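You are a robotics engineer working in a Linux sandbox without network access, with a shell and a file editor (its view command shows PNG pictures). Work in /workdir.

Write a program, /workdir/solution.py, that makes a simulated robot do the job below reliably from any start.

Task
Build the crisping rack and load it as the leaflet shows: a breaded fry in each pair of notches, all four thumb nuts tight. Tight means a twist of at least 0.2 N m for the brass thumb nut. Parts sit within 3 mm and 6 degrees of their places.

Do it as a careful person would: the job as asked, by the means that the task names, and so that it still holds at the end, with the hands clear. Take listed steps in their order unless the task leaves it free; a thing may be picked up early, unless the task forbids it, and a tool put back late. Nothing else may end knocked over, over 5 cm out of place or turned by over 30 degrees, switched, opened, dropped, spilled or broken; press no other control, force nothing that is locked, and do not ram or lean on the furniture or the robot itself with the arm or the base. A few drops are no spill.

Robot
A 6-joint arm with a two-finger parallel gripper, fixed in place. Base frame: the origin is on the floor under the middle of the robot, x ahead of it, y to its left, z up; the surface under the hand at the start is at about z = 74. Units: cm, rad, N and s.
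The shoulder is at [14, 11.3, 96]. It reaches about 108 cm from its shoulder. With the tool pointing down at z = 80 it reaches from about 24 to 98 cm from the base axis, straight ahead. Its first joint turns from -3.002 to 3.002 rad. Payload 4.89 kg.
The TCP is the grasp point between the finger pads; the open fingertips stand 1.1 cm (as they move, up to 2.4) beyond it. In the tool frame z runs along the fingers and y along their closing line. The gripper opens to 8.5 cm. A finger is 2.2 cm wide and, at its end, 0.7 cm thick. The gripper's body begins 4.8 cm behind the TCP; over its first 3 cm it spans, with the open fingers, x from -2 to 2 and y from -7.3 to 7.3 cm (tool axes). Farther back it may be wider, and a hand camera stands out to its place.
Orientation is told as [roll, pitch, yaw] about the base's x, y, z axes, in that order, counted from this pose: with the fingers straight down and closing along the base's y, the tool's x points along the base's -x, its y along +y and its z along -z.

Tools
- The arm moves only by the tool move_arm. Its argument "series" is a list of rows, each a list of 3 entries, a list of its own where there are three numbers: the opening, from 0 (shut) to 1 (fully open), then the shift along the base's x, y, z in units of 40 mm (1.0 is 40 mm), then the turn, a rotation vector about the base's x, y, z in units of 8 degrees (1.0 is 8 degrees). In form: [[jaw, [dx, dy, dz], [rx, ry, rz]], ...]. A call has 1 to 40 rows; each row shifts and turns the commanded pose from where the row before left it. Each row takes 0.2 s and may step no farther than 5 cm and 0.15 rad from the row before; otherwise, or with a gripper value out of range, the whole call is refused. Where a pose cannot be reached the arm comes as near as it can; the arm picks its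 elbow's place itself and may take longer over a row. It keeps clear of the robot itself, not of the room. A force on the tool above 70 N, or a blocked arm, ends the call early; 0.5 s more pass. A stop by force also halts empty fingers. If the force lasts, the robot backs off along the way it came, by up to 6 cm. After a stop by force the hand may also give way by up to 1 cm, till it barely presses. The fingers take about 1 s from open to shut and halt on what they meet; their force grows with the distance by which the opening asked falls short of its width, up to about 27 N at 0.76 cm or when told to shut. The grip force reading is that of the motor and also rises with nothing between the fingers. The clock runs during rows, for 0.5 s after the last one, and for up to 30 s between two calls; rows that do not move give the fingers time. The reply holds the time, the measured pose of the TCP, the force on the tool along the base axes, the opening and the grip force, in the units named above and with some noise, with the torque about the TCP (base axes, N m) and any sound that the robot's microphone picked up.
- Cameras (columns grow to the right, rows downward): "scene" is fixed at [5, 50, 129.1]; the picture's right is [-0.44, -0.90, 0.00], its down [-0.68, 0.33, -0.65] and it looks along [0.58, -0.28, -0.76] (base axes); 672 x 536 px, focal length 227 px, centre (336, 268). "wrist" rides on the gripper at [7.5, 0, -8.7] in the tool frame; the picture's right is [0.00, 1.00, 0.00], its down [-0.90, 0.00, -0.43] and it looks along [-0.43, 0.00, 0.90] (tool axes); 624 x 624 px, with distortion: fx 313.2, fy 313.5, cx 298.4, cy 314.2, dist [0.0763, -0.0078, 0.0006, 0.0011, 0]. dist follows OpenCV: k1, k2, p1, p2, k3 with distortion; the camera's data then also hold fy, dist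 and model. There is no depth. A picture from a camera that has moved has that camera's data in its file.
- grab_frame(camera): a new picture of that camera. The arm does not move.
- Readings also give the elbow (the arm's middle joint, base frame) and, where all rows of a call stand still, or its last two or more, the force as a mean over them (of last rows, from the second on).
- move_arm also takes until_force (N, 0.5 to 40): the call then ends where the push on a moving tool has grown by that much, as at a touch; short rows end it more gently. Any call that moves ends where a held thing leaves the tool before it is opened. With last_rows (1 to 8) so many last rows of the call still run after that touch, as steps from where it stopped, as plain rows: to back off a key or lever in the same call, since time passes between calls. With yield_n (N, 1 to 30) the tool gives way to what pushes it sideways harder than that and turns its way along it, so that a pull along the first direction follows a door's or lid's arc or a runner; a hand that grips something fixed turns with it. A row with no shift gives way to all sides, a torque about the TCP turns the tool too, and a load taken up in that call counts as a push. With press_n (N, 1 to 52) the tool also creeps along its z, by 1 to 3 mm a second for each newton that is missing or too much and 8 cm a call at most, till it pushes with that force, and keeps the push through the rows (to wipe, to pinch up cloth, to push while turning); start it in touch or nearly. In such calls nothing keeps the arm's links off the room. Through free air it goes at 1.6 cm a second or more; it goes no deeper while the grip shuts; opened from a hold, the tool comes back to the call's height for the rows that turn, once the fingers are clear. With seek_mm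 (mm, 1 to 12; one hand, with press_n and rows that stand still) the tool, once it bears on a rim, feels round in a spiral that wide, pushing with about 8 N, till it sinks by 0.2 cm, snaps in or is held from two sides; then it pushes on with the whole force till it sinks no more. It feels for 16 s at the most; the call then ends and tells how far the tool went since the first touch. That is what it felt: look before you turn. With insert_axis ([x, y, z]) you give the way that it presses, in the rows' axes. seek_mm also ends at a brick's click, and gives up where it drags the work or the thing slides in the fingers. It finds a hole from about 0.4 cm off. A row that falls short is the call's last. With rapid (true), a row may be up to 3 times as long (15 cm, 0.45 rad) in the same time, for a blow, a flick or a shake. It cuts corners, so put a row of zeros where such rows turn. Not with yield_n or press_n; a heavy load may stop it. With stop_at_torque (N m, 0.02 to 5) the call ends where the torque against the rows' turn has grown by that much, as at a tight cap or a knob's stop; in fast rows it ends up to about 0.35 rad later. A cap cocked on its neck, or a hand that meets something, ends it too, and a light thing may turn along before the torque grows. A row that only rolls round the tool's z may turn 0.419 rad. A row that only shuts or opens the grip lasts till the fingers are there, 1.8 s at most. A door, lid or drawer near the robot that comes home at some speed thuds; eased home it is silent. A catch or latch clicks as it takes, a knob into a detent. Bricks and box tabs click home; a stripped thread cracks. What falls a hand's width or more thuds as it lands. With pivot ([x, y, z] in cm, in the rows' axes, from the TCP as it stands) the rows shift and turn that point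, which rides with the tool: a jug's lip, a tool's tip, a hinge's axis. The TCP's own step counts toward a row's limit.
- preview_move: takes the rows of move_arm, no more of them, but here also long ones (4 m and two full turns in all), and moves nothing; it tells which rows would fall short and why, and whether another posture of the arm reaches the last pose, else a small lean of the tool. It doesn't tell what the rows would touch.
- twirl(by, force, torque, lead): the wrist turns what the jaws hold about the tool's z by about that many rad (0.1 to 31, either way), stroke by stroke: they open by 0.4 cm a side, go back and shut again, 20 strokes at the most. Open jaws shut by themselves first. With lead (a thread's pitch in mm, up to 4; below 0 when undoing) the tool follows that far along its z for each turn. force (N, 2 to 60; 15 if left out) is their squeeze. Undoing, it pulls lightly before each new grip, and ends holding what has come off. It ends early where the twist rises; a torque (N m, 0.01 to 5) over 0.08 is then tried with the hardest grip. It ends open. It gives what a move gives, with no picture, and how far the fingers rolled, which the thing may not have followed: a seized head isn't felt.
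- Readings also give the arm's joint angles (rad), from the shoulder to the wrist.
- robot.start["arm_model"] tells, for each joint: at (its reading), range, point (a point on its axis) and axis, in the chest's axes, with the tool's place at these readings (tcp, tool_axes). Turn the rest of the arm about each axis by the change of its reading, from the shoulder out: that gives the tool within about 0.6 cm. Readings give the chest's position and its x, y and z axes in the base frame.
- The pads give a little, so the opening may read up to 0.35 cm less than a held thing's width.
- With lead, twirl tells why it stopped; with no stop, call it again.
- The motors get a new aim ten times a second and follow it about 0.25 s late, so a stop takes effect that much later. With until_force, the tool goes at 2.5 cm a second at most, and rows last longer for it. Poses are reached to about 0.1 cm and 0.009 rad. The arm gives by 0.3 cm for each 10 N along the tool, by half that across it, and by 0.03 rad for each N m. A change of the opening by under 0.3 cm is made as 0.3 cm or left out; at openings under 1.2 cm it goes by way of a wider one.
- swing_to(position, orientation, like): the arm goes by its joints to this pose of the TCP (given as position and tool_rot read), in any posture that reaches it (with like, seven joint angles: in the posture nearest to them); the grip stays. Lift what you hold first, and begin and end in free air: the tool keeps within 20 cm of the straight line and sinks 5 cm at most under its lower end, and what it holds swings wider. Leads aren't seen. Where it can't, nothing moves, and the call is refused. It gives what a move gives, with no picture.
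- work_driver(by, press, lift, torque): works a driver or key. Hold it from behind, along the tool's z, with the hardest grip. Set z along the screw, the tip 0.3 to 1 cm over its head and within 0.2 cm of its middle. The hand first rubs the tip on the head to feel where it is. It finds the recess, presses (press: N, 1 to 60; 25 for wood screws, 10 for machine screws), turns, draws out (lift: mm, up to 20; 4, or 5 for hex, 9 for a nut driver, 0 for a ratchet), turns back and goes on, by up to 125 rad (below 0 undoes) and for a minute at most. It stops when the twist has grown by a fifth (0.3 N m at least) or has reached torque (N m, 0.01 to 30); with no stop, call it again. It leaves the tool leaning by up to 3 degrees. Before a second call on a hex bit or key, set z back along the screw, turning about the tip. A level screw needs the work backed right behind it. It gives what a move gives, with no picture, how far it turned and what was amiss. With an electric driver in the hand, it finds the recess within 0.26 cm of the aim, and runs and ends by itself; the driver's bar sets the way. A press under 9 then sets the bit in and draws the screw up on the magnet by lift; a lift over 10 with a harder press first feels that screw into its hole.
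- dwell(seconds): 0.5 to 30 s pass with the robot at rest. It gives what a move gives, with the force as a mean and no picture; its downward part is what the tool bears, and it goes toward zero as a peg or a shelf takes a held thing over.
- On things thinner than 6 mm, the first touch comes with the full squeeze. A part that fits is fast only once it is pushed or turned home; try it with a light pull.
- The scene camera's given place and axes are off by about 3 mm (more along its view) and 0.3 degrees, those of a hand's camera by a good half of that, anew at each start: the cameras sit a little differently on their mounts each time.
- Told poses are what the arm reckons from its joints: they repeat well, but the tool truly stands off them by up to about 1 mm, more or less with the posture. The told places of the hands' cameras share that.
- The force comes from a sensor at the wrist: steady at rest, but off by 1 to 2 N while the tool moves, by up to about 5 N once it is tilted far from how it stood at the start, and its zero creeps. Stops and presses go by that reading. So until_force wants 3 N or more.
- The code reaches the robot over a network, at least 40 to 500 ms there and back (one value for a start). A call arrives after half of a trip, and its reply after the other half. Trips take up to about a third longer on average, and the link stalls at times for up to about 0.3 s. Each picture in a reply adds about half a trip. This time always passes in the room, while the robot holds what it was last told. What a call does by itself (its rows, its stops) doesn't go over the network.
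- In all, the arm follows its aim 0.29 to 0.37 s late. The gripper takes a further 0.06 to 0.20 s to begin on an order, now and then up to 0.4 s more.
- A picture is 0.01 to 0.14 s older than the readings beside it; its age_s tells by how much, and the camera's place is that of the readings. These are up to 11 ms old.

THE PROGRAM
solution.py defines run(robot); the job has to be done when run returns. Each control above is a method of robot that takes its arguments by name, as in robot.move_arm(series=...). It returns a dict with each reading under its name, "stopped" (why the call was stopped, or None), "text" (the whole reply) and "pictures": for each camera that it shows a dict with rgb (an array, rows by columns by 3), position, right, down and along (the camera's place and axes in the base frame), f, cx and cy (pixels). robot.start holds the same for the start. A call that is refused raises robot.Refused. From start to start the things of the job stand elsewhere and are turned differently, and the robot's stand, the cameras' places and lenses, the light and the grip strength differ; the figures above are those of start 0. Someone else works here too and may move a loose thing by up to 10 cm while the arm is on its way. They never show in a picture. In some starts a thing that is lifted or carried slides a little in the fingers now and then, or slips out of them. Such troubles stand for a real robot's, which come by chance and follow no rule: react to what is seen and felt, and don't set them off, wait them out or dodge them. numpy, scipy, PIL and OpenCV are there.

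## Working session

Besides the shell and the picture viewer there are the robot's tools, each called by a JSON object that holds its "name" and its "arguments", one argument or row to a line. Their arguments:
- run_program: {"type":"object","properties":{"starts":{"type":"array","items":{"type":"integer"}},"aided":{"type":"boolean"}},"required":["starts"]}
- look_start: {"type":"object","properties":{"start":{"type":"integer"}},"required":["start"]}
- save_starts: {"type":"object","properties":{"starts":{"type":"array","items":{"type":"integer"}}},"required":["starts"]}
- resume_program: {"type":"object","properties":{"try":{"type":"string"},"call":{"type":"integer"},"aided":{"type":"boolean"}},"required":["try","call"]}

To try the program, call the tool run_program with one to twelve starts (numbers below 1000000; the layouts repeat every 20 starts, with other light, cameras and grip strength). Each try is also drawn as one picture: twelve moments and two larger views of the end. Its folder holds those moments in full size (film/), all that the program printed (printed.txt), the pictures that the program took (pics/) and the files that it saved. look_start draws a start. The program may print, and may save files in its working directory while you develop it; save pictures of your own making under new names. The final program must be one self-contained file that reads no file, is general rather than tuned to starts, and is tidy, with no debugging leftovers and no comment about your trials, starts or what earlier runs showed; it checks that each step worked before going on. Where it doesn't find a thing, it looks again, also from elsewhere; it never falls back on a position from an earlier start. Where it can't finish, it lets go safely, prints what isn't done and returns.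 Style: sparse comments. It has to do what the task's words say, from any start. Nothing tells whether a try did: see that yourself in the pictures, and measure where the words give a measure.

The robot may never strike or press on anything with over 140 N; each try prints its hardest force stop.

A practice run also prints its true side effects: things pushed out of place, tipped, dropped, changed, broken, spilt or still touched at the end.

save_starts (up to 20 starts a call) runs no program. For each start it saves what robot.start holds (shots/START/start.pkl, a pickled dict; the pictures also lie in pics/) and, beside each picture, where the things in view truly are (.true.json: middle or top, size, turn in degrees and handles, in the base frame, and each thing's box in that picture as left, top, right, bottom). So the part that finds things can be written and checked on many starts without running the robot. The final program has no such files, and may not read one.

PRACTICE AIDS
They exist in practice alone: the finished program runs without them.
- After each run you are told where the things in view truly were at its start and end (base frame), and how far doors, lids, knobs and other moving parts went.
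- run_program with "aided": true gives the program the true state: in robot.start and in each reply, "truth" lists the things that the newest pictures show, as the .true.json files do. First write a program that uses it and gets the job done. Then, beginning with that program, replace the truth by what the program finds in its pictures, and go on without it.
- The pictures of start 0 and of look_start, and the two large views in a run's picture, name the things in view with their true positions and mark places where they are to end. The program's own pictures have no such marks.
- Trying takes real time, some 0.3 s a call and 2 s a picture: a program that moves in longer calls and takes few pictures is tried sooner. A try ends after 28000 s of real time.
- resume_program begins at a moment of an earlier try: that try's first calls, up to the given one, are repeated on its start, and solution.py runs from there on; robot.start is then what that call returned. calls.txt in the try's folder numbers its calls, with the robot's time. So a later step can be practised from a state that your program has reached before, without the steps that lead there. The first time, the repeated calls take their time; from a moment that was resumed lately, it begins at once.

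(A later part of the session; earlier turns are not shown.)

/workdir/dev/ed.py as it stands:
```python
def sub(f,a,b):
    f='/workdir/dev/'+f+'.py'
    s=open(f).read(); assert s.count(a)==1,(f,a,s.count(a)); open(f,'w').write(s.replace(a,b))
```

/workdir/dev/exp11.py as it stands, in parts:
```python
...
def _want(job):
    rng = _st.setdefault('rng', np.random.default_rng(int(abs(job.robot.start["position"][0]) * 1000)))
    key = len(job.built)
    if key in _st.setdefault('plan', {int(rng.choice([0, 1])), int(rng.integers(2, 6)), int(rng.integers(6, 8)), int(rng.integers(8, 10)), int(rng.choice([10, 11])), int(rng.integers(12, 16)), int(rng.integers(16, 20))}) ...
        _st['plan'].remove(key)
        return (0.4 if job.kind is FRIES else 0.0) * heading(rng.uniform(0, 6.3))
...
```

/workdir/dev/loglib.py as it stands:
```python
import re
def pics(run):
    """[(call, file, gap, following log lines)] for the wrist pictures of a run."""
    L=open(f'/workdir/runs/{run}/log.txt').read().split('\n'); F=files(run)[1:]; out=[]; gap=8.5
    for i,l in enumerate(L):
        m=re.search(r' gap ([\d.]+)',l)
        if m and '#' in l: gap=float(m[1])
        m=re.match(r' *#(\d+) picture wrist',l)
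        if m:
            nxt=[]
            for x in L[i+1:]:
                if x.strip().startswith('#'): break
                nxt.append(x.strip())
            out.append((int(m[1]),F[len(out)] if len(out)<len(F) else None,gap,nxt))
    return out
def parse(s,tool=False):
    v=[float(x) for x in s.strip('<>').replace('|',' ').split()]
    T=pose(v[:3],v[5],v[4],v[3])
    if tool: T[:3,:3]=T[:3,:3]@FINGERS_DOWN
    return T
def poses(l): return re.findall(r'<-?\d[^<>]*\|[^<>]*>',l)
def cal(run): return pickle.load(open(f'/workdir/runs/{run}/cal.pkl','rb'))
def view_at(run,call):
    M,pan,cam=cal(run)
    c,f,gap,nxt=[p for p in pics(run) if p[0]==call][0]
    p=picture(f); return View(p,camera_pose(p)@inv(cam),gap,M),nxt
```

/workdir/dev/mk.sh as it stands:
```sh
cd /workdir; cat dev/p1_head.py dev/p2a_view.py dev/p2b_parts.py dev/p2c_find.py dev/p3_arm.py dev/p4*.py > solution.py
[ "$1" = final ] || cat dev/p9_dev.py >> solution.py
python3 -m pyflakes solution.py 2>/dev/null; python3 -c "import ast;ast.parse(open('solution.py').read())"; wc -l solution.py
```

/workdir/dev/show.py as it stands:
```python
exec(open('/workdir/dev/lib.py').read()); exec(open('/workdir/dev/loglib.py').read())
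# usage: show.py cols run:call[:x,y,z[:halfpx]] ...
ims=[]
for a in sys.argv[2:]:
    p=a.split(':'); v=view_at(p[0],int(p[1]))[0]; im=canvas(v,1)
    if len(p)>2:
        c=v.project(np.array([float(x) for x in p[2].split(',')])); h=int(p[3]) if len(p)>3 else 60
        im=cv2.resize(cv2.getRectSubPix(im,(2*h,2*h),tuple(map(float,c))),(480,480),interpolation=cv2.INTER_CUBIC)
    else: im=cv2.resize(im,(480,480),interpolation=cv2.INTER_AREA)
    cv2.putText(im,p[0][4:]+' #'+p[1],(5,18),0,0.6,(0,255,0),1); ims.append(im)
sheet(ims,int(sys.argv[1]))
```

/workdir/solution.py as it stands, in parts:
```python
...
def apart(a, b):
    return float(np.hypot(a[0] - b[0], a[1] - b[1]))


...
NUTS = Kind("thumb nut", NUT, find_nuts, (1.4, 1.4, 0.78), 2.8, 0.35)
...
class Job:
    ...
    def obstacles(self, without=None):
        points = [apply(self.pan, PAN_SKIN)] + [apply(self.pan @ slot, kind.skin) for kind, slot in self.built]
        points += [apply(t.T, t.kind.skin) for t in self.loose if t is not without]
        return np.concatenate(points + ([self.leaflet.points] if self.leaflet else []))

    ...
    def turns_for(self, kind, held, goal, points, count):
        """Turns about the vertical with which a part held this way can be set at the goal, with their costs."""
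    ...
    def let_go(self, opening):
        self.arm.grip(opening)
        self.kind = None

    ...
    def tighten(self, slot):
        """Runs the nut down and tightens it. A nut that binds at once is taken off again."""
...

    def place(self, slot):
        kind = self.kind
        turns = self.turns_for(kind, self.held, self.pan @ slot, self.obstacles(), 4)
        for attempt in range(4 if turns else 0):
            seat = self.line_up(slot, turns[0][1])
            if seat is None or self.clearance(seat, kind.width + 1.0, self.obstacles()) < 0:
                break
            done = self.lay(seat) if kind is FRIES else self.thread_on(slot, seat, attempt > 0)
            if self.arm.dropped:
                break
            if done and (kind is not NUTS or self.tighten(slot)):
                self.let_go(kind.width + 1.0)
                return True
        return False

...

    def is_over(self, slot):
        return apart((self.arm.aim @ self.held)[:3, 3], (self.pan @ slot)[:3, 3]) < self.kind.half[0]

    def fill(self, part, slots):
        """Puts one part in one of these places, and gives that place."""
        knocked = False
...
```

{"name": "run_program", "arguments": {
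  "starts": [14,16,19,2],
  "aided": true
}}

```text
start 14: the program ran to its end; ended at 694 s after 385 calls; force stops 0; side effects: none; picture: runs/038_start14/film.png
truly, at the start (base frame, cm): drip pan middle [70.6, 33.6, 79.6], turned -51.0 degrees; notched rail middle [39.2, 31.7, 74.9], turned 148.0 degrees; rack spacer middle [51.8, 75.2, 76.0], turned 96.0 degrees; notched rail middle [36.9, 45.1, 74.9], turned -40.0 degrees; rack spacer middle [62.0, 70.5, 76.0], turned -74.0 degrees; notched rail middle [39.8, 49.1, 74.9], turned -46.0 degrees; rack spacer middle [52.1, 63.8, 76.0], turned 175.0 degrees; notched rail middle [46.3, 54.3, 74.9], turned -45.0 degrees; rack spacer middle [57.4, 26.9, 76.0], turned 49.0 degrees; breaded fry middle [76.9, 7.2, 75.3], turned -40.0 degrees; breaded fry middle [80.7, 3.7, 75.3], turned -44.0 degrees; breaded fry middle [84.6, 0.2, 75.3], turned -41.0 degrees; breaded fry middle [88.4, -3.3, 75.3], turned -45.0 degrees; breaded fry middle [85.9, 17.1, 75.3], turned -43.0 degrees; breaded fry middle [89.8, 13.6, 75.3], turned -39.0 degrees; breaded fry middle [93.6, 10.1, 75.3], turned -44.0 degrees
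truly, at the end (base frame, cm): drip pan middle [70.5, 33.6, 79.6], turned -51.0 degrees; notched rail middle [73.4, 35.8, 77.1], turned 129.0 degrees; rack spacer middle [74.9, 22.4, 80.0], turned 97.0 degrees; notched rail middle [67.7, 31.4, 82.9], turned -51.0 degrees; rack spacer middle [80.5, 26.9, 80.0], turned -80.0 degrees; notched rail middle [73.3, 35.8, 82.9], turned -51.0 degrees; rack spacer middle [66.2, 44.8, 80.0], turned 126.0 degrees; notched rail middle [67.8, 31.3, 77.1], turned -51.0 degrees; rack spacer middle [60.5, 40.3, 80.0], turned 56.0 degrees; breaded fry middle [71.8, 31.8, 77.9], turned -52.0 degrees; breaded fry middle [74.7, 28.4, 83.7], turned -51.0 degrees; breaded fry middle [71.9, 31.8, 83.7], turned -51.0 degrees; breaded fry middle [69.2, 35.3, 83.7], turned -51.0 degrees; breaded fry middle [74.6, 28.4, 77.9], turned -51.0 degrees; breaded fry middle [69.1, 35.3, 77.9], turned -51.0 degrees; breaded fry middle [66.4, 38.8, 77.9], turned -51.0 degrees
The rack is built, tightened and loaded.

start 16: the program ran to its end; ended at 929 s after 453 calls; force stops 0; side effects: none; picture: runs/038_start16/film.png
truly, at the start (base frame, cm): drip pan middle [65.9, 23.7, 79.6], turned -44.0 degrees; notched rail middle [29.2, 29.4, 74.9], turned -43.0 degrees; rack spacer middle [57.6, 57.8, 76.0], turned 37.0 degrees; notched rail middle [34.1, 36.2, 74.9], turned 147.0 degrees; rack spacer middle [60.0, 60.9, 76.0], turned -127.0 degrees; notched rail middle [41.6, 41.9, 74.9], turned -43.0 degrees; rack spacer middle [52.8, 56.3, 76.0], turned -109.0 degrees; notched rail middle [47.2, 48.6, 74.9], turned -40.0 degrees; rack spacer middle [67.0, 41.7, 76.0], turned 95.0 degrees; breaded fry middle [78.3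, 0.7, 75.3], turned -46.0 degrees; breaded fry middle [81.8, -3.2, 75.3], turned -50.0 degrees; breaded fry middle [85.3, -7.1, 75.3], turned -47.0 degrees; breaded fry middle [88.7, -10.9, 75.3], turned -51.0 degrees; breaded fry middle [88.3, 9.6, 75.3], turned -49.0 degrees; breaded fry middle [91.8, 5.7, 75.3], turned -45.0 degrees; breaded fry middle [95.2, 1.9, 75.3], turned -50.0 degrees
truly, at the end (base frame, cm): drip pan middle [65.6, 23.0, 79.6], turned -46.0 degrees; notched rail middle [62.9, 20.6, 82.9], turned -46.0 degrees; rack spacer middle [76.1, 17.2, 80.0], turned 15.0 degrees; notched rail middle [68.1, 25.6, 82.9], turned 134.0 degrees; rack spacer middle [70.8, 12.3, 80.0], turned -127.0 degrees; notched rail middle [62.9, 20.6, 77.1], turned -46.0 degrees; rack spacer middle [55.0, 28.9, 80.0], turned -113.0 degrees; notched rail middle [68.1, 25.6, 77.1], turned -46.0 degrees; rack spacer middle [60.2, 33.8, 80.0], turned 96.0 degrees; breaded fry middle [67.0, 21.7, 77.9], turned -46.0 degrees; breaded fry middle [63.9, 24.8, 77.9], turned -46.0 degrees; breaded fry middle [85.3, -7.1, 75.3], turned -47.0 degrees; breaded fry middle [88.7, -10.9, 75.3], turned -51.0 degrees; breaded fry middle [70.1, 18.5, 77.9], turned -46.0 degrees; breaded fry middle [60.9, 27.9, 77.9], turned -46.0 degrees; breaded fry middle [95.2, 1.9, 75.3], turned -50.0 degrees
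Stopped: a thumb nut would not go into its place
Not done: 2 of the thumb nuts, 4 of the upper fries

start 19: the program ran to its end; ended at 1323 s after 762 calls; force stops 0; side effects: none; picture: runs/038_start19/film.png
truly, at the start (base frame, cm): drip pan middle [58.1, -23.6, 79.6], turned -87.0 degrees; notched rail middle [41.9, 3.0, 74.9], turned -88.0 degrees; rack spacer middle [77.4, 18.3, 76.0], turned 41.0 degrees; notched rail middle [47.0, 5.5, 74.9], turned -91.0 degrees; rack spacer middle [66.2, -4.6, 76.0], turned -162.0 degrees; notched rail middle [51.8, 8.3, 74.9], turned 87.0 degrees; rack spacer middle [81.7, 4.9, 76.0], turned 34.0 degrees; notched rail middle [61.7, 7.1, 74.9], turned -89.0 degrees; rack spacer middle [37.0, 8.6, 76.0], turned -75.0 degrees; breaded fry middle [52.6, -50.8, 75.3], turned -93.0 degrees; breaded fry middle [52.1, -56.0, 75.3], turned -97.0 degrees; breaded fry middle [51.6, -61.1, 75.3], turned -94.0 degrees; breaded fry middle [51.2, -66.3, 75.3], turned -98.0 degrees; breaded fry middle [65.9, -52.0, 75.3], turned -96.0 degrees; breaded fry middle [65.5, -57.2, 75.3], turned -92.0 degrees; breaded fry middle [65.0, -62.3, 75.3], turned -97.0 degrees
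truly, at the end (base frame, cm): drip pan middle [58.0, -23.4, 79.6], turned -87.0 degrees; notched rail middle [54.4, -23.6, 77.1], turned -87.0 degrees; rack spacer middle [55.0, -35.1, 80.0], turned 44.0 degrees; notched rail middle [54.4, -23.7, 82.9], turned -87.0 degrees; rack spacer middle [60.9, -11.7, 80.0], turned -115.0 degrees; notched rail middle [61.5, -23.2, 82.9], turned 93.0 degrees; rack spacer middle [62.3, -34.6, 80.0], turned 61.0 degrees; notched rail middle [61.6, -23.2, 77.1], turned -87.0 degrees; rack spacer middle [53.7, -12.1, 80.0], turned -61.0 degrees; breaded fry middle [58.2, -25.6, 77.9], turned -87.0 degrees; breaded fry middle [57.8, -21.2, 77.9], turned -87.0 degrees; breaded fry middle [51.2, -61.4, 75.3], turned -93.0 degrees; breaded fry middle [51.1, -66.4, 75.3], turned -98.0 degrees; breaded fry middle [58.4, -30.0, 77.9], turned -87.0 degrees; breaded fry middle [57.5, -16.9, 77.9], turned -87.0 degrees; breaded fry middle [58.4, -30.0, 83.7], turned -87.0 degrees
Stopped: a fry would not go into its place
Not done: 3 of the upper fries

start 2: the program ran to its end; ended at 776 s after 398 calls; force stops 0; side effects: none; picture: runs/038_start2/film.png
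truly, at the start (base frame, cm): drip pan middle [54.5, 24.5, 79.6], turned -43.0 degrees; notched rail middle [25.1, 34.1, 74.9], turned -49.0 degrees; rack spacer middle [58.5, 47.0, 76.0], turned 143.0 degrees; notched rail middle [28.0, 41.1, 74.9], turned -44.0 degrees; rack spacer middle [32.8, 67.6, 76.0], turned 106.0 degrees; notched rail middle [30.3, 46.1, 74.9], turned -43.0 degrees; rack spacer middle [46.9, 50.6, 76.0], turned 105.0 degrees; notched rail middle [35.2, 49.1, 74.9], turned -46.0 degrees; rack spacer middle [44.3, 7.7, 76.0], turned -143.0 degrees; breaded fry middle [69.3, 5.9, 75.3], turned -54.0 degrees; breaded fry middle [72.2, 1.6, 75.3], turned -58.0 degrees; breaded fry middle [75.1, -2.8, 75.3], turned -55.0 degrees; breaded fry middle [78.1, -7.1, 75.3], turned -59.0 degrees; breaded fry middle [80.5, 13.4, 75.3], turned -57.0 degrees; breaded fry middle [83.4, 9.0, 75.3], turned -53.0 degrees; breaded fry middle [86.3, 4.7, 75.3], turned -58.0 degrees
truly, at the end (base frame, cm): drip pan middle [54.6, 24.5, 79.6], turned -43.0 degrees; notched rail middle [52.2, 21.9, 77.1], turned -43.0 degrees; rack spacer middle [48.7, 35.0, 80.0], turned 160.0 degrees; notched rail middle [57.0, 27.2, 82.9], turned -43.0 degrees; rack spacer middle [65.4, 19.4, 80.0], turned 94.0 degrees; notched rail middle [52.1, 22.0, 82.9], turned 137.0 degrees; rack spacer middle [43.7, 29.7, 80.0], turned 137.0 degrees; notched rail middle [57.1, 27.1, 77.1], turned 137.0 degrees; rack spacer middle [60.5, 14.1, 80.0], turned -78.0 degrees; breaded fry middle [59.3, 20.1, 77.9], turned -42.0 degrees; breaded fry middle [52.9, 26.1, 77.9], turned -43.0 degrees; breaded fry middle [56.3, 23.1, 83.7], turned -43.0 degrees; breaded fry middle [53.0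, 26.1, 83.7], turned -43.0 degrees; breaded fry middle [56.2, 23.1, 77.9], turned -43.0 degrees; breaded fry middle [49.7, 29.0, 77.9], turned -43.0 degrees; breaded fry middle [59.4, 20.0, 83.7], turned -43.0 degrees
The rack is built, tightened and loaded.
```

```bash
cd /workdir; python3 dev/digest.py 038_start16 | cut -c1-170| head -70; python3 dev/digest.py 038_start19 | cut -c1-170 | head -60
```

```text
== 038_start16 real 1254.3 {'grab_frame': 217.0, 'move_arm': 972.4} 68.4
   mount <0.08 -0.07 0.10|0.001 0.000 -0.002> pan <65.92 23.75  leaflet <79.29 36.42 74.00|0.000 0.000 -0.798> | found ffffffffrrrrsssstttt
   #32 rail < place -> False
   #74 fry < place -> False
   #77 fry seated False fry <67.22 22.01 77.90|0.000 0.000 -2.337> 1.00
   #79 fry seated False fry <67.25 22.00 77.90|0.000 0.000 -2.336> 1.00
   #79 fry > search fry
   #137 spacer < place -> False
   #165 spacer < place -> False
   #167 spacer seated False spacer <76.74 18.31 80.56|0.000 0.000 2.376> 0.67
   #208 rail < place -> False
   #249 thumb < place -> False
   #253 thumb > search thumb nut
   #262 thumb DROP [71.7, 13.27, 89.29] [in row 1
   #262 thumb < line_up -> None
   #262 thumb < place -> False
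   #266 thumb > search thumb nut
   #275 thumb DROP [71.63, 13.15, 89.26] in row 1
   #275 thumb < line_up -> None
   #275 thumb < place -> False
   #279 thumb > search thumb nut
   #288 thumb DROP [71.58, 13.12, 89.36] in row 2
   #288 thumb < line_up -> None
   #288 thumb < place -> False
   #292 thumb > search thumb nut
   #301 thumb DROP [71.51, 13.06, 89.27] in row 1
   #301 thumb < line_up -> None
   #301 thumb < place -> False
   #305 thumb > search thumb nut
   #314 thumb DROP [71.44, 13.0, 89.23] [in row 1
   #314 thumb < line_up -> None
   #314 thumb < place -> False
   #318 thumb > search thumb nut
   #327 thumb DROP [71.39, 12.89, 89.23] in row 1
   #327 thumb < line_up -> None
   #327 thumb < place -> False
   #331 thumb > search thumb nut
   #340 thumb DROP [71.2, 12.86, 89.34] [in row 1
   #340 thumb < line_up -> None
   #340 thumb < place -> False
   #344 thumb > search thumb nut
   #353 thumb DROP [71.3, 12.79, 89.36] [in row 2
   #353 thumb < line_up -> None
   #353 thumb < place -> False
   #357 thumb > search thumb nut
   #366 thumb DROP [71.16, 12.67, 89.35] in row 2
   #366 thumb < line_up -> None
   #366 thumb < place -> False
   #370 thumb > search thumb nut
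   #379 thumb DROP [71.17, 12.64, 89.35] in row 1
   #379 thumb < line_up -> None
   #379 thumb < place -> False
   #383 thumb > search thumb nut
   #392 thumb DROP [71.2, 12.56, 89.41] [in row 2
   #392 thumb < line_up -> None
   #392 thumb < place -> False
   #396 thumb > search thumb nut
   #405 thumb DROP [71.21, 12.55, 89.28] in row 2
   #405 thumb < line_up -> None
   #405 thumb < place -> False
   #409 thumb > search thumb nut
   #418 thumb DROP [71.16, 12.51, 89.42] in row 2
   #418 thumb < line_up -> None
   #418 thumb < place -> False
   #422 thumb > search thumb nut
   #431 thumb DROP [71.11, 12.37, 89.39] in row 2
   #431 thumb < line_up -> None
   #431 thumb < place -> False
   #435 thumb > search thumb nut
   #444 thumb DROP [70.98, 12.29, 89.26] in row 1
== 038_start19 real 1970.9 {'grab_frame': 329.9, 'move_arm': 1557.7} 89.2
   mount <-0.03 -0.07 0.10|-0.001 0.001 0.001> pan <58.12 -23.6 leaflet <75.72 -21.05 74.00|0.000 0.000 -1.574> | found ffffffffrrrrsssstttt
   #45 rail < place -> False
   #88 fry < place -> False
   #91 fry seated False fry <58.38 -21.52 77.90|0.000 0.000 -3.100> 1.00
   #93 fry seated False fry <58.39 -21.53 77.90|0.000 0.000 -3.099> 1.00
   #93 fry > search fry
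   #137 spacer < place -> False
   #156 spacer < pick -> False
   #156 spacer > search spacer
   #172 spacer < place -> False
   #174 spacer seated False spacer <62.42 -34.91 80.57|0.000 0.000 1.627> 0.60
   #202 rail < place -> False
   #230 thumb < place -> False
   #234 thumb > search thumb nut
   #245 thumb held x -0.04 dz 0.29 pitch 0.013 sup 1.00
   #286 thumb < thread_on -> False
   #321 fry < place -> False
   #323 fry seated False fry None 0.58
   #325 fry seated False fry None 0.53
   #325 fry > search fry
   #381 fry < lay -> False
   #386 fry < lay -> False
   #391 fry < lay -> False
   #396 fry < lay -> False
   #396 fry < place -> False
   #396 fry > put_down
   #405 fry seated False fry None 0.57
   #407 fry seated False fry None 0.53
   #407 fry > search fry
   #421 fry < lay -> False
   #426 fry < lay -> False
   #429 fry held x 0.10 dz -0.35 pitch 0.011 sup 0.97
   #431 fry < lay -> False
   #434 fry held x 0.10 dz -0.35 pitch 0.011 sup 0.97
   #436 fry < lay -> False
   #436 fry < place -> False
   #436 fry > put_down
   #445 fry seated False fry None 0.59
   #447 fry seated False fry None 0.52
   #447 fry > search fry
   #451 fry > search fry
   #471 fry < lay -> False
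   #476 fry < lay -> False
   #479 fry held x 0.04 dz -0.21 pitch 0.042 sup 0.97
   #481 fry < lay -> False
   #484 fry held x 0.10 dz -0.49 pitch 0.054 sup 0.97
   #486 fry < lay -> False
   #486 fry < place -> False
   #486 fry > put_down
   #495 fry seated False fry None 0.58
   #497 fry seated False fry None 0.55
   #497 fry > search fry
   #501 fry > search fry
   #521 fry < lay -> False
   #526 fry < lay -> False
   #531 fry < lay -> False
   #534 fry held x 0.06 dz -0.16 pitch 0.043 sup 0.98
   #536 fry < lay -> False
   #536 fry < place -> False
```

```bash
cd /workdir; grep -A14 "DROP fry" runs/038_start19/log.txt | tail -15 | cut -c1-200; python3 dev/show.py 2 038_start19:323 038_start19:325
```

```text
  DROP fry [-0.03  0.4   0.  ]
 < place -> False 
 > check fry <-2.20 0.00 9.70|0.000 0.000 1.571>
  #322 move_arm 5  t 576.5 [63.51, -25.27, 94.67] [0.0, 0.002, 0.059] F [-0.7, 0.0, -0.2] gap 8.48 0.0 
  #323 picture wrist
  = follow_pan view -> True sup 0.93 seen 0.79 <57.97 -23.41 74.00|0.000 0.000 1.631>
  = seated view fry <-2.20 0.00 9.70|0.000 0.000 1.571> -> (False None) sup 0.58 seen 1.00
  #324 move_arm 15  t 580.6 [58.38, -31.15, 98.69] [0.001, 0.003, -1.508] F [-0.3, -0.1, -0.1] gap 8.48 0.1 
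  #325 picture wrist
  = follow_pan view -> True sup 1.00 seen 0.63 <57.97 -23.47 74.00|0.000 0.000 1.631>
  = seated view fry <-2.20 0.00 9.70|0.000 0.000 1.571> -> (False None) sup 0.53 seen 1.00
 < check {'fell': True} -> False 
 > search fry
  #326 move_arm 10  t 583.7 [61.77, -33.13, 95.02] [0.003, -0.002, -0.532] F [-0.9, -0.2, 0.1] gap 8.48 0.0 
  #327 picture wrist
```

View /workdir/dev/a.jpg

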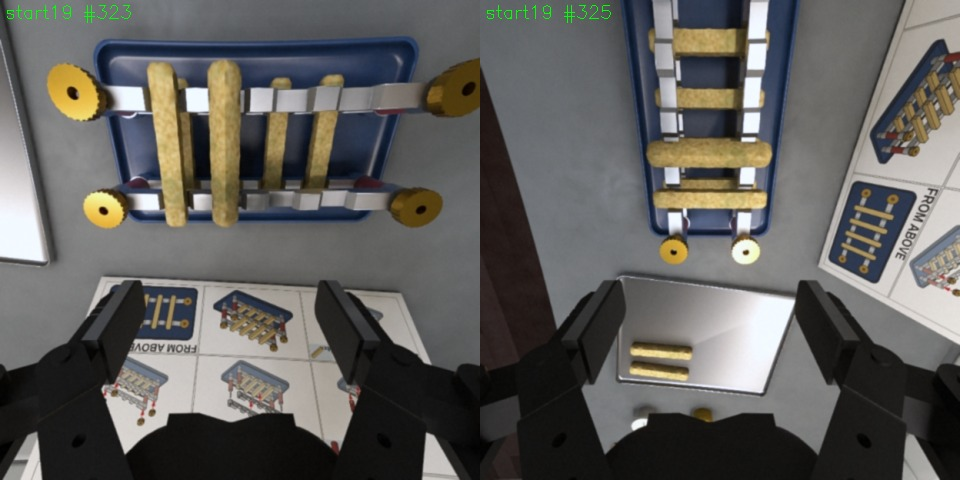

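```bash
cd /workdir; cat > /tmp/e.py <<'EOF'
exec(open('/workdir/dev/ed.py').read())
sub('p4_job','''        kind = self.kind
        turns = self.turns_for(kind, self.held, self.pan @ slot, self.obstacles(), 4)
''','''        kind = self.kind
        # A nut that fell on its post may have caught the thread, so it isn't lifted.
        if kind is NUTS and self.is_over(slot) and self.tighten(slot):
            self.let_go(kind.width + 1.0)
            return True
        turns = self.turns_for(kind, self.held, self.pan @ slot, self.obstacles(), 4)
''')
sub('p4_job','''    def is_over(self, slot):
        return apart((self.arm.aim @ self.held)[:3, 3], (self.pan @ slot)[:3, 3]) < self.kind.half[0]

''','')
sub('p4_job','''    def place(self, slot):
''','''    def is_over(self, slot):
        return apart((self.arm.aim @ self.held)[:3, 3], (self.pan @ slot)[:3, 3]) < self.kind.half[0]

    def place(self, slot):
''')
s=open('/workdir/dev/exp11.py').read()
s=s.replace("{int(rng.choice([0, 1])), int(rng.integers(2, 6)), int(rng.integers(6, 8)), int(rng.integers(8, 10)), int(rng.choice([10, 11])), int(rng.integers(12, 16)), int(rng.integers(16, 20))}","{12, 14}")
open('/workdir/dev/exp12.py','w').write(s)
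EOF
python3 /tmp/e.py; sh dev/mk.sh; cat dev/exp12.py >> solution.py; grep -n "plan" dev/exp12.py
```

```text
1634 solution.py
16:    if key in _st.setdefault('plan', {12, 14}):
17:        _st['plan'].remove(key)
```

{"name": "run_program", "arguments": {
  "starts": [16,12,13,15,17,18],
  "aided": true
}}

```text
start 16: the program ran to its end; ended at 1300 s after 341 calls; force stops 0; side effects: none; picture: runs/039_start16/film.png
truly, at the start (base frame, cm): drip pan middle [65.9, 23.7, 79.6], turned -44.0 degrees; notched rail middle [29.2, 29.4, 74.9], turned -43.0 degrees; rack spacer middle [57.6, 57.8, 76.0], turned 37.0 degrees; notched rail middle [34.1, 36.2, 74.9], turned 147.0 degrees; rack spacer middle [60.0, 60.9, 76.0], turned -127.0 degrees; notched rail middle [41.6, 41.9, 74.9], turned -43.0 degrees; rack spacer middle [52.8, 56.3, 76.0], turned -109.0 degrees; notched rail middle [47.2, 48.6, 74.9], turned -40.0 degrees; rack spacer middle [67.0, 41.7, 76.0], turned 95.0 degrees; breaded fry middle [78.3, 0.7, 75.3], turned -46.0 degrees; breaded fry middle [81.8, -3.2, 75.3], turned -50.0 degrees; breaded fry middle [85.3, -7.1, 75.3], turned -47.0 degrees; breaded fry middle [88.7, -10.9, 75.3], turned -51.0 degrees; breaded fry middle [88.3, 9.6, 75.3], turned -49.0 degrees; breaded fry middle [91.8, 5.7, 75.3], turned -45.0 degrees; breaded fry middle [95.2, 1.9, 75.3], turned -50.0 degrees
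truly, at the end (base frame, cm): drip pan middle [65.9, 23.8, 79.6], turned -44.0 degrees; notched rail middle [63.4, 21.1, 82.9], turned -44.0 degrees; rack spacer middle [76.7, 18.3, 80.0], turned 37.0 degrees; notched rail middle [68.4, 26.4, 82.9], turned 136.0 degrees; rack spacer middle [71.7, 13.2, 80.0], turned -126.0 degrees; notched rail middle [63.5, 21.2, 77.1], turned -44.0 degrees; rack spacer middle [55.1, 29.1, 80.0], turned -111.0 degrees; notched rail middle [68.5, 26.4, 77.1], turned -44.0 degrees; rack spacer middle [60.1, 34.3, 80.0], turned 124.0 degrees; breaded fry middle [67.5, 22.3, 77.9], turned -44.0 degrees; breaded fry middle [61.2, 28.3, 77.9], turned -44.0 degrees; breaded fry middle [67.5, 22.2, 83.7], turned -44.0 degrees; breaded fry middle [64.3, 25.3, 83.7], turned -44.0 degrees; breaded fry middle [70.6, 19.2, 77.9], turned -44.0 degrees; breaded fry middle [64.3, 25.3, 77.9], turned -44.0 degrees; breaded fry middle [70.6, 19.1, 83.7], turned -44.0 degrees
The rack is built, tightened and loaded.

start 12: the program ran to its end; ended at 1346 s after 340 calls; force stops 0; side effects: none; picture: runs/039_start12/film.png
truly, at the start (base frame, cm): drip pan middle [52.3, 24.0, 79.6], turned -45.0 degrees; notched rail middle [16.3, 39.2, 74.9], turned 5.0 degrees; rack spacer middle [40.9, 66.8, 76.0], turned 28.0 degrees; notched rail middle [43.7, 54.6, 74.9], turned 144.0 degrees; rack spacer middle [60.1, 35.3, 76.0], turned -125.0 degrees; notched rail middle [35.6, 21.7, 74.9], turned 135.0 degrees; rack spacer middle [38.7, 49.4, 76.0], turned -49.0 degrees; notched rail middle [32.8, 48.7, 74.9], turned -48.0 degrees; rack spacer middle [34.0, 54.0, 76.0], turned -149.0 degrees; breaded fry middle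 [65.5, 1.6, 75.3], turned -50.0 degrees; breaded fry middle [68.6, -2.5, 75.3], turned -54.0 degrees; breaded fry middle [71.8, -6.6, 75.3], turned -51.0 degrees; breaded fry middle [75.0, -10.7, 75.3], turned -55.0 degrees; breaded fry middle [76.1, 9.8, 75.3], turned -53.0 degrees; breaded fry middle [79.3, 5.7, 75.3], turned -49.0 degrees; breaded fry middle [82.4, 1.5, 75.3], turned -54.0 degrees
truly, at the end (base frame, cm): drip pan middle [52.3, 24.0, 79.6], turned -45.0 degrees; notched rail middle [49.8, 21.5, 82.9], turned -45.0 degrees; rack spacer middle [57.9, 13.3, 80.0], turned 22.0 degrees; notched rail middle [49.8, 21.4, 77.1], turned 135.0 degrees; rack spacer middle [46.8, 34.7, 80.0], turned -95.0 degrees; notched rail middle [54.9, 26.5, 77.1], turned 135.0 degrees; rack spacer middle [41.6, 29.6, 80.0], turned -49.0 degrees; notched rail middle [54.9, 26.5, 82.9], turned 135.0 degrees; rack spacer middle [63.0, 18.4, 80.0], turned -150.0 degrees; breaded fry middle [57.0, 19.3, 77.9], turned -45.0 degrees; breaded fry middle [53.9, 22.5, 83.7], turned -45.0 degrees; breaded fry middle [50.7, 25.6, 83.7], turned -45.0 degrees; breaded fry middle [53.9, 22.4, 77.9], turned -45.0 degrees; breaded fry middle [47.6, 28.7, 77.9], turned -45.0 degrees; breaded fry middle [57.0, 19.3, 83.7], turned -45.0 degrees; breaded fry middle [47.6, 28.7, 83.7], turned -45.0 degrees
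The rack is built, tightened and loaded.

start 13: the program ran to its end; ended at 1301 s after 351 calls; force stops 0; side effects: none; picture: runs/039_start13/film.png
truly, at the start (base frame, cm): drip pan middle [70.2, 20.3, 79.6], turned -45.0 degrees; notched rail middle [36.5, 29.4, 74.9], turned -39.0 degrees; notched rail middle [39.4, 34.0, 74.9], turned -44.0 degrees; rack spacer middle [28.1, 30.8, 76.0], turned 135.0 degrees; notched rail middle [45.0, 35.7, 74.9], turned -46.0 degrees; rack spacer middle [77.6, 35.9, 76.0], turned 93.0 degrees; notched rail middle [51.4, 45.4, 74.9], turned -70.0 degrees; rack spacer middle [83.5, 26.5, 76.0], turned 104.0 degrees; breaded fry middle [76.6, -3.5, 75.3], turned -47.0 degrees; breaded fry middle [80.0, -7.4, 75.3], turned -51.0 degrees; breaded fry middle [83.4, -11.4, 75.3], turned -48.0 degrees; breaded fry middle [86.8, -15.3, 75.3], turned -52.0 degrees; breaded fry middle [86.7, 5.3, 75.3], turned -50.0 degrees; breaded fry middle [90.1, 1.3, 75.3], turned -46.0 degrees; breaded fry middle [93.6, -2.6, 75.3], turned -51.0 degrees; breaded fry middle [97.0, -6.5, 75.3], turned -48.0 degrees
truly, at the end (base frame, cm): drip pan middle [70.1, 20.3, 79.6], turned -45.0 degrees; notched rail middle [67.6, 17.7, 77.1], turned -45.0 degrees; rack spacer middle [75.8, 9.7, 80.0], turned 24.0 degrees; notched rail middle [67.6, 17.7, 82.9], turned -45.0 degrees; rack spacer middle [59.4, 25.8, 80.0], turned 158.0 degrees; notched rail middle [72.7, 22.8, 77.1], turned -45.0 degrees; rack spacer middle [64.5, 31.0, 80.0], turned 113.0 degrees; notched rail middle [72.7, 22.8, 82.9], turned 135.0 degrees; rack spacer middle [80.8, 14.8, 80.0], turned 134.0 degrees; breaded fry middle [71.8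, 18.7, 77.9], turned -45.0 degrees; breaded fry middle [65.4, 24.9, 77.9], turned -45.0 degrees; breaded fry middle [71.8, 18.8, 83.7], turned -45.0 degrees; breaded fry middle [68.5, 21.8, 83.7], turned -45.0 degrees; breaded fry middle [74.8, 15.6, 77.9], turned -44.0 degrees; breaded fry middle [68.5, 21.8, 77.9], turned -45.0 degrees; breaded fry middle [74.8, 15.6, 83.7], turned -45.0 degrees
The rack is built, tightened and loaded.

start 15: the program ran to its end; ended at 1329 s after 341 calls; force stops 0; side effects: none; picture: runs/039_start15/film.png
truly, at the start (base frame, cm): drip pan middle [63.7, 21.6, 79.6], turned -48.0 degrees; notched rail middle [25.9, 29.8, 74.9], turned -46.0 degrees; rack spacer middle [59.9, 43.7, 76.0], turned 19.0 degrees; notched rail middle [31.6, 32.7, 74.9], turned -48.0 degrees; rack spacer middle [55.4, 40.8, 76.0], turned -79.0 degrees; notched rail middle [37.4, 37.3, 74.9], turned -37.0 degrees; rack spacer middle [40.4, 56.4, 76.0], turned -50.0 degrees; notched rail middle [42.0, 44.8, 74.9], turned -34.0 degrees; rack spacer middle [43.9, 20.3, 76.0], turned -98.0 degrees; breaded fry middle [74.1, -5.3, 75.3], turned -32.0 degrees; breaded fry middle [78.4, -8.2, 75.3], turned -36.0 degrees; breaded fry middle [82.7, -11.1, 75.3], turned -33.0 degrees; breaded fry middle [86.9, -14.1, 75.3], turned -37.0 degrees; breaded fry middle [81.7, 5.8, 75.3], turned -35.0 degrees; breaded fry middle [85.9, 2.9, 75.3], turned -31.0 degrees; breaded fry middle [90.2, -0.1, 75.3], turned -36.0 degrees
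truly, at the end (base frame, cm): drip pan middle [63.6, 21.6, 79.6], turned -48.0 degrees; notched rail middle [61.0, 19.1, 82.9], turned -48.0 degrees; rack spacer middle [74.0, 15.4, 80.0], turned 31.0 degrees; notched rail middle [66.4, 23.9, 82.9], turned -48.0 degrees; rack spacer middle [58.7, 32.5, 80.0], turned -70.0 degrees; notched rail middle [66.4, 23.9, 77.1], turned -48.0 degrees; rack spacer middle [68.7, 10.6, 80.0], turned -54.0 degrees; notched rail middle [61.0, 19.1, 77.1], turned 132.0 degrees; rack spacer middle [53.2, 27.6, 80.0], turned -71.0 degrees; breaded fry middle [65.2, 19.9, 77.9], turned -48.0 degrees; breaded fry middle [68.1, 16.7, 83.7], turned -48.0 degrees; breaded fry middle [65.2, 19.9, 83.7], turned -48.0 degrees; breaded fry middle [59.3, 26.4, 83.7], turned -48.0 degrees; breaded fry middle [68.1, 16.5, 77.9], turned -48.0 degrees; breaded fry middle [62.2, 23.1, 77.9], turned -48.0 degrees; breaded fry middle [59.2, 26.4, 77.9], turned -48.0 degrees
The rack is built, tightened and loaded.

start 17: the program ran to its end; ended at 1397 s after 333 calls; force stops 0; side effects: none; picture: runs/039_start17/film.png
truly, at the start (base frame, cm): drip pan middle [59.3, 32.6, 79.6], turned -47.0 degrees; notched rail middle [22.5, 40.2, 74.9], turned -45.0 degrees; rack spacer middle [44.1, 43.2, 76.0], turned 46.0 degrees; notched rail middle [28.6, 43.6, 74.9], turned -39.0 degrees; rack spacer middle [52.0, 55.6, 76.0], turned 25.0 degrees; notched rail middle [32.2, 48.8, 74.9], turned -44.0 degrees; rack spacer middle [22.0, 35.1, 76.0], turned 24.0 degrees; notched rail middle [39.7, 58.0, 74.9], turned -40.0 degrees; rack spacer middle [37.5, 26.9, 76.0], turned -30.0 degrees; breaded fry middle [68.7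, 5.5, 75.3], turned -54.0 degrees; breaded fry middle [71.6, 1.2, 75.3], turned -58.0 degrees; breaded fry middle [74.5, -3.1, 75.3], turned -55.0 degrees; breaded fry middle [77.4, -7.4, 75.3], turned -59.0 degrees; breaded fry middle [79.9, 13.0, 75.3], turned -57.0 degrees; breaded fry middle [82.8, 8.7, 75.3], turned -53.0 degrees; breaded fry middle [85.7, 4.3, 75.3], turned -58.0 degrees
truly, at the end (base frame, cm): drip pan middle [59.3, 32.6, 79.6], turned -48.0 degrees; notched rail middle [56.7, 30.1, 82.9], turned 133.0 degrees; rack spacer middle [69.7, 26.6, 80.0], turned 88.0 degrees; notched rail middle [56.7, 30.2, 77.1], turned -47.0 degrees; rack spacer middle [54.2, 43.5, 80.0], turned 20.0 degrees; notched rail middle [61.9, 35.0, 82.9], turned 133.0 degrees; rack spacer middle [64.3, 21.7, 80.0], turned 20.0 degrees; notched rail middle [62.0, 35.1, 77.1], turned -48.0 degrees; rack spacer middle [48.9, 38.6, 80.0], turned -3.0 degrees; breaded fry middle [60.7, 31.0, 77.9], turned -48.0 degrees; breaded fry middle [54.8, 37.5, 77.9], turned -48.0 degrees; breaded fry middle [60.8, 31.0, 83.7], turned -48.0 degrees; breaded fry middle [54.8, 37.6, 83.7], turned -47.0 degrees; breaded fry middle [63.7, 27.8, 77.9], turned -48.0 degrees; breaded fry middle [57.8, 34.2, 77.9], turned -48.0 degrees; breaded fry middle [63.7, 27.8, 83.7], turned -48.0 degrees
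The rack is built, tightened and loaded.

start 18: the program ran to its end; ended at 1310 s after 332 calls; force stops 0; side effects: none; picture: runs/039_start18/film.png
truly, at the start (base frame, cm): drip pan middle [59.4, 24.0, 79.6], turned -45.0 degrees; notched rail middle [21.4, 30.9, 74.9], turned -39.0 degrees; rack spacer middle [43.6, 40.3, 76.0], turned 24.0 degrees; notched rail middle [27.8, 38.1, 74.9], turned -53.0 degrees; rack spacer middle [35.5, 17.0, 76.0], turned 55.0 degrees; notched rail middle [35.2, 41.7, 74.9], turned -48.0 degrees; rack spacer middle [67.0, 36.7, 76.0], turned -162.0 degrees; notched rail middle [50.4, 51.3, 74.9], turned 136.0 degrees; rack spacer middle [42.1, 45.0, 76.0], turned 131.0 degrees; breaded fry middle [73.1, -2.1, 75.3], turned -35.0 degrees; breaded fry middle [77.3, -5.2, 75.3], turned -39.0 degrees; breaded fry middle [81.5, -8.3, 75.3], turned -36.0 degrees; breaded fry middle [85.6, -11.4, 75.3], turned -40.0 degrees; breaded fry middle [81.1, 8.6, 75.3], turned -38.0 degrees; breaded fry middle [85.3, 5.5, 75.3], turned -34.0 degrees; breaded fry middle [89.5, 2.4, 75.3], turned -39.0 degrees
truly, at the end (base frame, cm): drip pan middle [59.4, 24.0, 79.6], turned -45.0 degrees; notched rail middle [56.9, 21.5, 82.9], turned -45.0 degrees; rack spacer middle [48.7, 29.6, 80.0], turned 10.0 degrees; notched rail middle [62.0, 26.6, 82.9], turned 135.0 degrees; rack spacer middle [65.0, 13.4, 80.0], turned 100.0 degrees; notched rail middle [56.9, 21.5, 77.1], turned -45.0 degrees; rack spacer middle [53.8, 34.7, 80.0], turned -131.0 degrees; notched rail middle [62.0, 26.6, 77.1], turned 135.0 degrees; rack spacer middle [70.1, 18.5, 80.0], turned 131.0 degrees; breaded fry middle [60.9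, 22.5, 77.9], turned -45.0 degrees; breaded fry middle [64.0, 19.4, 83.7], turned -45.0 degrees; breaded fry middle [57.8, 25.6, 83.7], turned -45.0 degrees; breaded fry middle [54.7, 28.8, 83.7], turned -45.0 degrees; breaded fry middle [64.0, 19.4, 77.9], turned -45.0 degrees; breaded fry middle [57.8, 25.6, 77.9], turned -45.0 degrees; breaded fry middle [54.7, 28.7, 77.9], turned -45.0 degrees
The rack is built, tightened and loaded.
```

```bash
cd /workdir; python3 dev/digest.py 039 | cut -c1-190; grep -h "twirl" runs/039_start16/log.txt | cut -c1-420 | head -8
```

```text
== 039_start12 real 2262.8 {'grab_frame': 162.6, 'move_arm': 700.9, 'twirl': 1356.5} 38.6
   mount <-0.17 -0.16 0.09|0.001 0.000 -0.001> pan <52.34 24.02 leaflet <68.89 37.81 74.00|0.000 0.000 -0.742> | found ffffffffrrrrsssstttt
   #192 thumb < place -> False
   #194 thumb seated False thumb <57.92 13.41 85.29|0.000 0.000 2.357> 0.89
   #196 thumb seated False thumb <57.93 13.37 84.97|0.000 0.000 2.356> 0.96
   #196 thumb > search thumb nut
   #214 thumb = close_in nut on edge<33.91 -11.20 75.40|0.000 0.000 -1.621> <-11.50 -3.60 10.58|0.000 0.
   #214 thumb < pick -> False
   #214 thumb > search thumb nut
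   #247 thumb < place -> False
   #249 thumb seated False thumb <41.67 29.67 85.28|0.000 0.000 2.354> 0.89
   #251 thumb > search thumb nut
   held rail 0.85 seat rail 0.69 held fry 1.00 seat fry 0.81 held spacer 0.89 seat spacer 0.66 held thumb 0.96 seat thumb 0.74 | fry grip (5.7, 8.0) ['38/3', '38/3', '38/3', '38/3']
== 039_start13 real 2104.7 {'grab_frame': 159.7, 'move_arm': 667.2, 'twirl': 1238.6} 41.3
   mount <-0.17 0.03 -0.36|-0.003 0.000 0.004> pan <70.07 20.16 leaflet <83.25 35.95 74.00|0.000 0.000 -0.847> | found ffffffffrrrrsssstttt
   #194 thumb < place -> False
   #196 thumb seated False thumb <59.38 25.74 85.25|0.000 0.000 2.362> 0.89
   #198 thumb > search thumb nut
   #216 thumb = close_in nut on edge<40.21 -4.03 75.40|0.000 0.000 -1.446> <-11.50 3.60 10.58|0.000 0.00
   #216 thumb < pick -> False
   #216 thumb > search thumb nut
   #226 thumb < pick -> False
   #226 thumb > search thumb nut
   #258 thumb < place -> False
   #260 thumb seated False thumb <75.69 9.56 85.33|0.000 0.000 2.363> 0.90
   #262 thumb seated False thumb <75.72 9.51 84.97|0.000 0.000 2.362> 0.99
   #262 thumb > search thumb nut
   #342 fry held x 0.11 dz 0.20 pitch 0.150 sup 1.00
   held rail 0.84 seat rail 0.79 held fry 1.00 seat fry 0.80 held spacer 0.88 seat spacer 0.64 held thumb 1.00 seat thumb 0.73 | fry grip (5.0, 8.0) ['38/3', '38/3', '38/3', '38/3']
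== 039_start15 real 2226.6 {'grab_frame': 155.4, 'move_arm': 695.7, 'twirl': 1337.9} 39.4
   mount <0.08 -0.02 0.26|-0.002 0.001 -0.000> pan <63.68 21.45 leaflet <77.45 35.60 74.00|0.000 0.000 -0.852> | found ffffffffrrrrsssstttt
   #38 rail < pick -> False
   #38 rail > search rail
   #201 thumb < place -> False
   #203 thumb seated False thumb <53.31 27.66 85.28|0.000 0.000 2.304> 0.86
   #205 thumb > search thumb nut
   #248 thumb < place -> False
   #250 thumb seated False thumb <68.70 10.56 85.33|0.000 0.000 2.304> 0.88
   #252 thumb seated False thumb <68.70 10.52 84.95|0.000 0.000 2.305> 0.86
   #252 thumb > search thumb nut
   held rail 0.88 seat rail 0.79 held fry 0.98 seat fry 0.81 held spacer 0.78 seat spacer 0.61 held thumb 1.00 seat thumb 0.66 | fry grip (4.2, 6.1) ['39/3', '38/3', '38/3', '38/3']
== 039_start16 real 2191.3 {'grab_frame': 154.4, 'move_arm': 682.8, 'twirl': 1312.9} 38.3
   mount <0.08 -0.07 0.10|0.001 0.000 -0.003> pan <65.92 23.75  leaflet <79.43 36.30 74.00|0.000 0.000 -0.799> | found ffffffffrrrrsssstttt
   #185 thumb < pick -> False
   #185 thumb > search thumb nut
   #201 thumb < place -> False
   #203 thumb seated False thumb <55.12 29.13 85.22|0.000 0.000 2.376> 0.92
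   #205 thumb seated False thumb <55.14 29.13 85.04|0.000 0.000 2.378> 1.00
   #205 thumb > search thumb nut
   #248 thumb < place -> False
   #250 thumb seated False thumb <71.73 13.19 85.28|0.000 0.000 2.377> 0.92
   #252 thumb seated False thumb <71.70 13.21 85.14|0.000 0.000 2.376> 1.00
   #252 thumb > search thumb nut
   #332 fry held x 0.06 dz 0.06 pitch 0.150 sup 1.00
   held rail 0.80 seat rail 0.72 held fry 1.00 seat fry 0.81 held spacer 0.78 seat spacer 0.70 held thumb 0.96 seat thumb 0.86 | fry grip (5.0, 7.3) ['38/3', '38/3', '38/3', '37/3']
== 039_start17 real 2335.9 {'grab_frame': 148.7, 'move_arm': 666.3, 'twirl': 1486.0} 37.0
   mount <0.16 -0.05 0.18|0.001 -0.001 -0.002> pan <59.16 32.64 leaflet <71.54 46.05 74.00|0.000 0.000 -0.753> | found ffffffffrrrrsssstttt
   #192 thumb < place -> False
   #194 thumb seated False thumb <48.77 38.73 85.27|0.000 0.000 2.314> 0.89
   #196 thumb seated False thumb <48.72 38.67 84.98|0.000 0.000 2.315> 1.00
   #196 thumb > search thumb nut
   #240 thumb < place -> False
   #242 thumb seated False thumb <69.63 26.68 85.36|0.000 0.000 2.314> 0.96
   #244 thumb seated False thumb <69.55 26.57 85.29|0.000 0.000 2.314> 0.88
   #244 thumb > search thumb nut
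   held rail 0.80 seat rail 0.62 held fry 0.98 seat fry 0.81 held spacer 0.80 seat spacer 0.67 held thumb 1.00 seat thumb 0.76 | fry grip (2.5, 3.8) ['41/3', '46/4', '39/3', '41/3']
== 039_start18 real 2226.0 {'grab_frame': 153.8, 'move_arm': 669.9, 'twirl': 1361.9} 35.8
   mount <0.07 0.11 -0.11|0.003 -0.000 0.001> pan <59.38 24.01  leaflet <68.31 44.16 74.00|0.000 0.000 -0.705> | found ffffffffrrrrsssstttt
   #192 thumb < place -> False
   #194 thumb seated False thumb <48.71 29.67 85.23|0.000 0.000 2.355> 0.90
   #196 thumb > search thumb nut
   #239 thumb < place -> False
   #241 thumb seated False thumb <53.81 34.77 85.20|0.000 0.000 2.355> 0.88
   #243 thumb seated False thumb <53.78 34.71 85.16|0.000 0.000 2.355> 0.88
   #243 thumb > search thumb nut
   held rail 0.80 seat rail 0.79 held fry 1.00 seat fry 0.81 held spacer 0.81 seat spacer 0.58 held thumb 0.98 seat thumb 0.75 | fry grip (5.7, 9.5) ['38/3', '38/3', '38/3', '38/3']
   #214 twirl 0 {'force': 15.0, 'by': 25.0, 'torque': 0.3, 'lead': 1.0} t 498.1 [55.16, 29.11, 87.09] [-0.012, 0.005, -2.33] F [-1.4, 0.6, 0.4] gap 4.0 0.0 fingers rolled: 18.326 | strokes: 7
   #215 twirl 0 {'force': 15.0, 'by': 25.0, 'torque': 0.3, 'lead': 1.0} t 561.6 [55.14, 29.11, 87.0] [0.0, 0.011, -2.325] F [-0.6, 0.9, -0.3] gap 3.92 0.0 fingers rolled: 15.708 | strokes: 6
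   #216 twirl 0 {'force': 15.0, 'by': 25.0, 'torque': 0.3, 'lead': 1.0} t 599.1 [55.2, 29.12, 87.0] [0.007, -0.009, 0.26] F [-1.0, 0.8, -0.3] gap 3.92 0.0 fingers rolled: 4.259 | strokes: 4 | stopped: the twist at the wrist rose to the torque asked for
   #230 twirl 0 {'force': 15.0, 'by': 25.0, 'torque': 0.3, 'lead': 1.0} t 685.5 [60.1, 34.32, 86.71] [0.016, 0.003, -2.334] F [-1.0, 0.7, -0.4] gap 4.0 0.1 fingers rolled: 18.85 | strokes: 7
   #231 twirl 0 {'force': 15.0, 'by': 25.0, 'torque': 0.3, 'lead': 1.0} t 749.9 [60.11, 34.29, 86.35] [0.004, -0.002, -2.325] F [-1.0, 1.1, -0.4] gap 3.89 0.1 fingers rolled: 15.708 | strokes: 6
   #232 twirl 0 {'force': 15.0, 'by': 25.0, 'torque': 0.3, 'lead': 1.0} t 785.9 [60.16, 34.34, 86.3] [-0.005, -0.005, 0.103] F [-0.7, 1.2, -0.5] gap 3.89 0.1 fingers rolled: 3.491 | strokes: 4 | stopped: the twist at the wrist rose to the torque asked for
   #261 twirl 0 {'force': 15.0, 'by': 25.0, 'torque': 0.3, 'lead': 1.0} t 906.8 [71.77, 13.2, 87.08] [-0.009, 0.007, -2.59] F [-1.2, 1.0, 0.1] gap 4.07 0.1 fingers rolled: 18.326 | strokes: 7
   #262 twirl 0 {'force': 15.0, 'by': 25.0, 'torque': 0.3, 'lead': 1.0} t 970.8 [71.72, 13.16, 86.88] [0.002, 0.016, -2.588] F [-1.0, 1.0, -0.1] gap 4.03 0.1 fingers rolled: 15.708 | strokes: 6
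```

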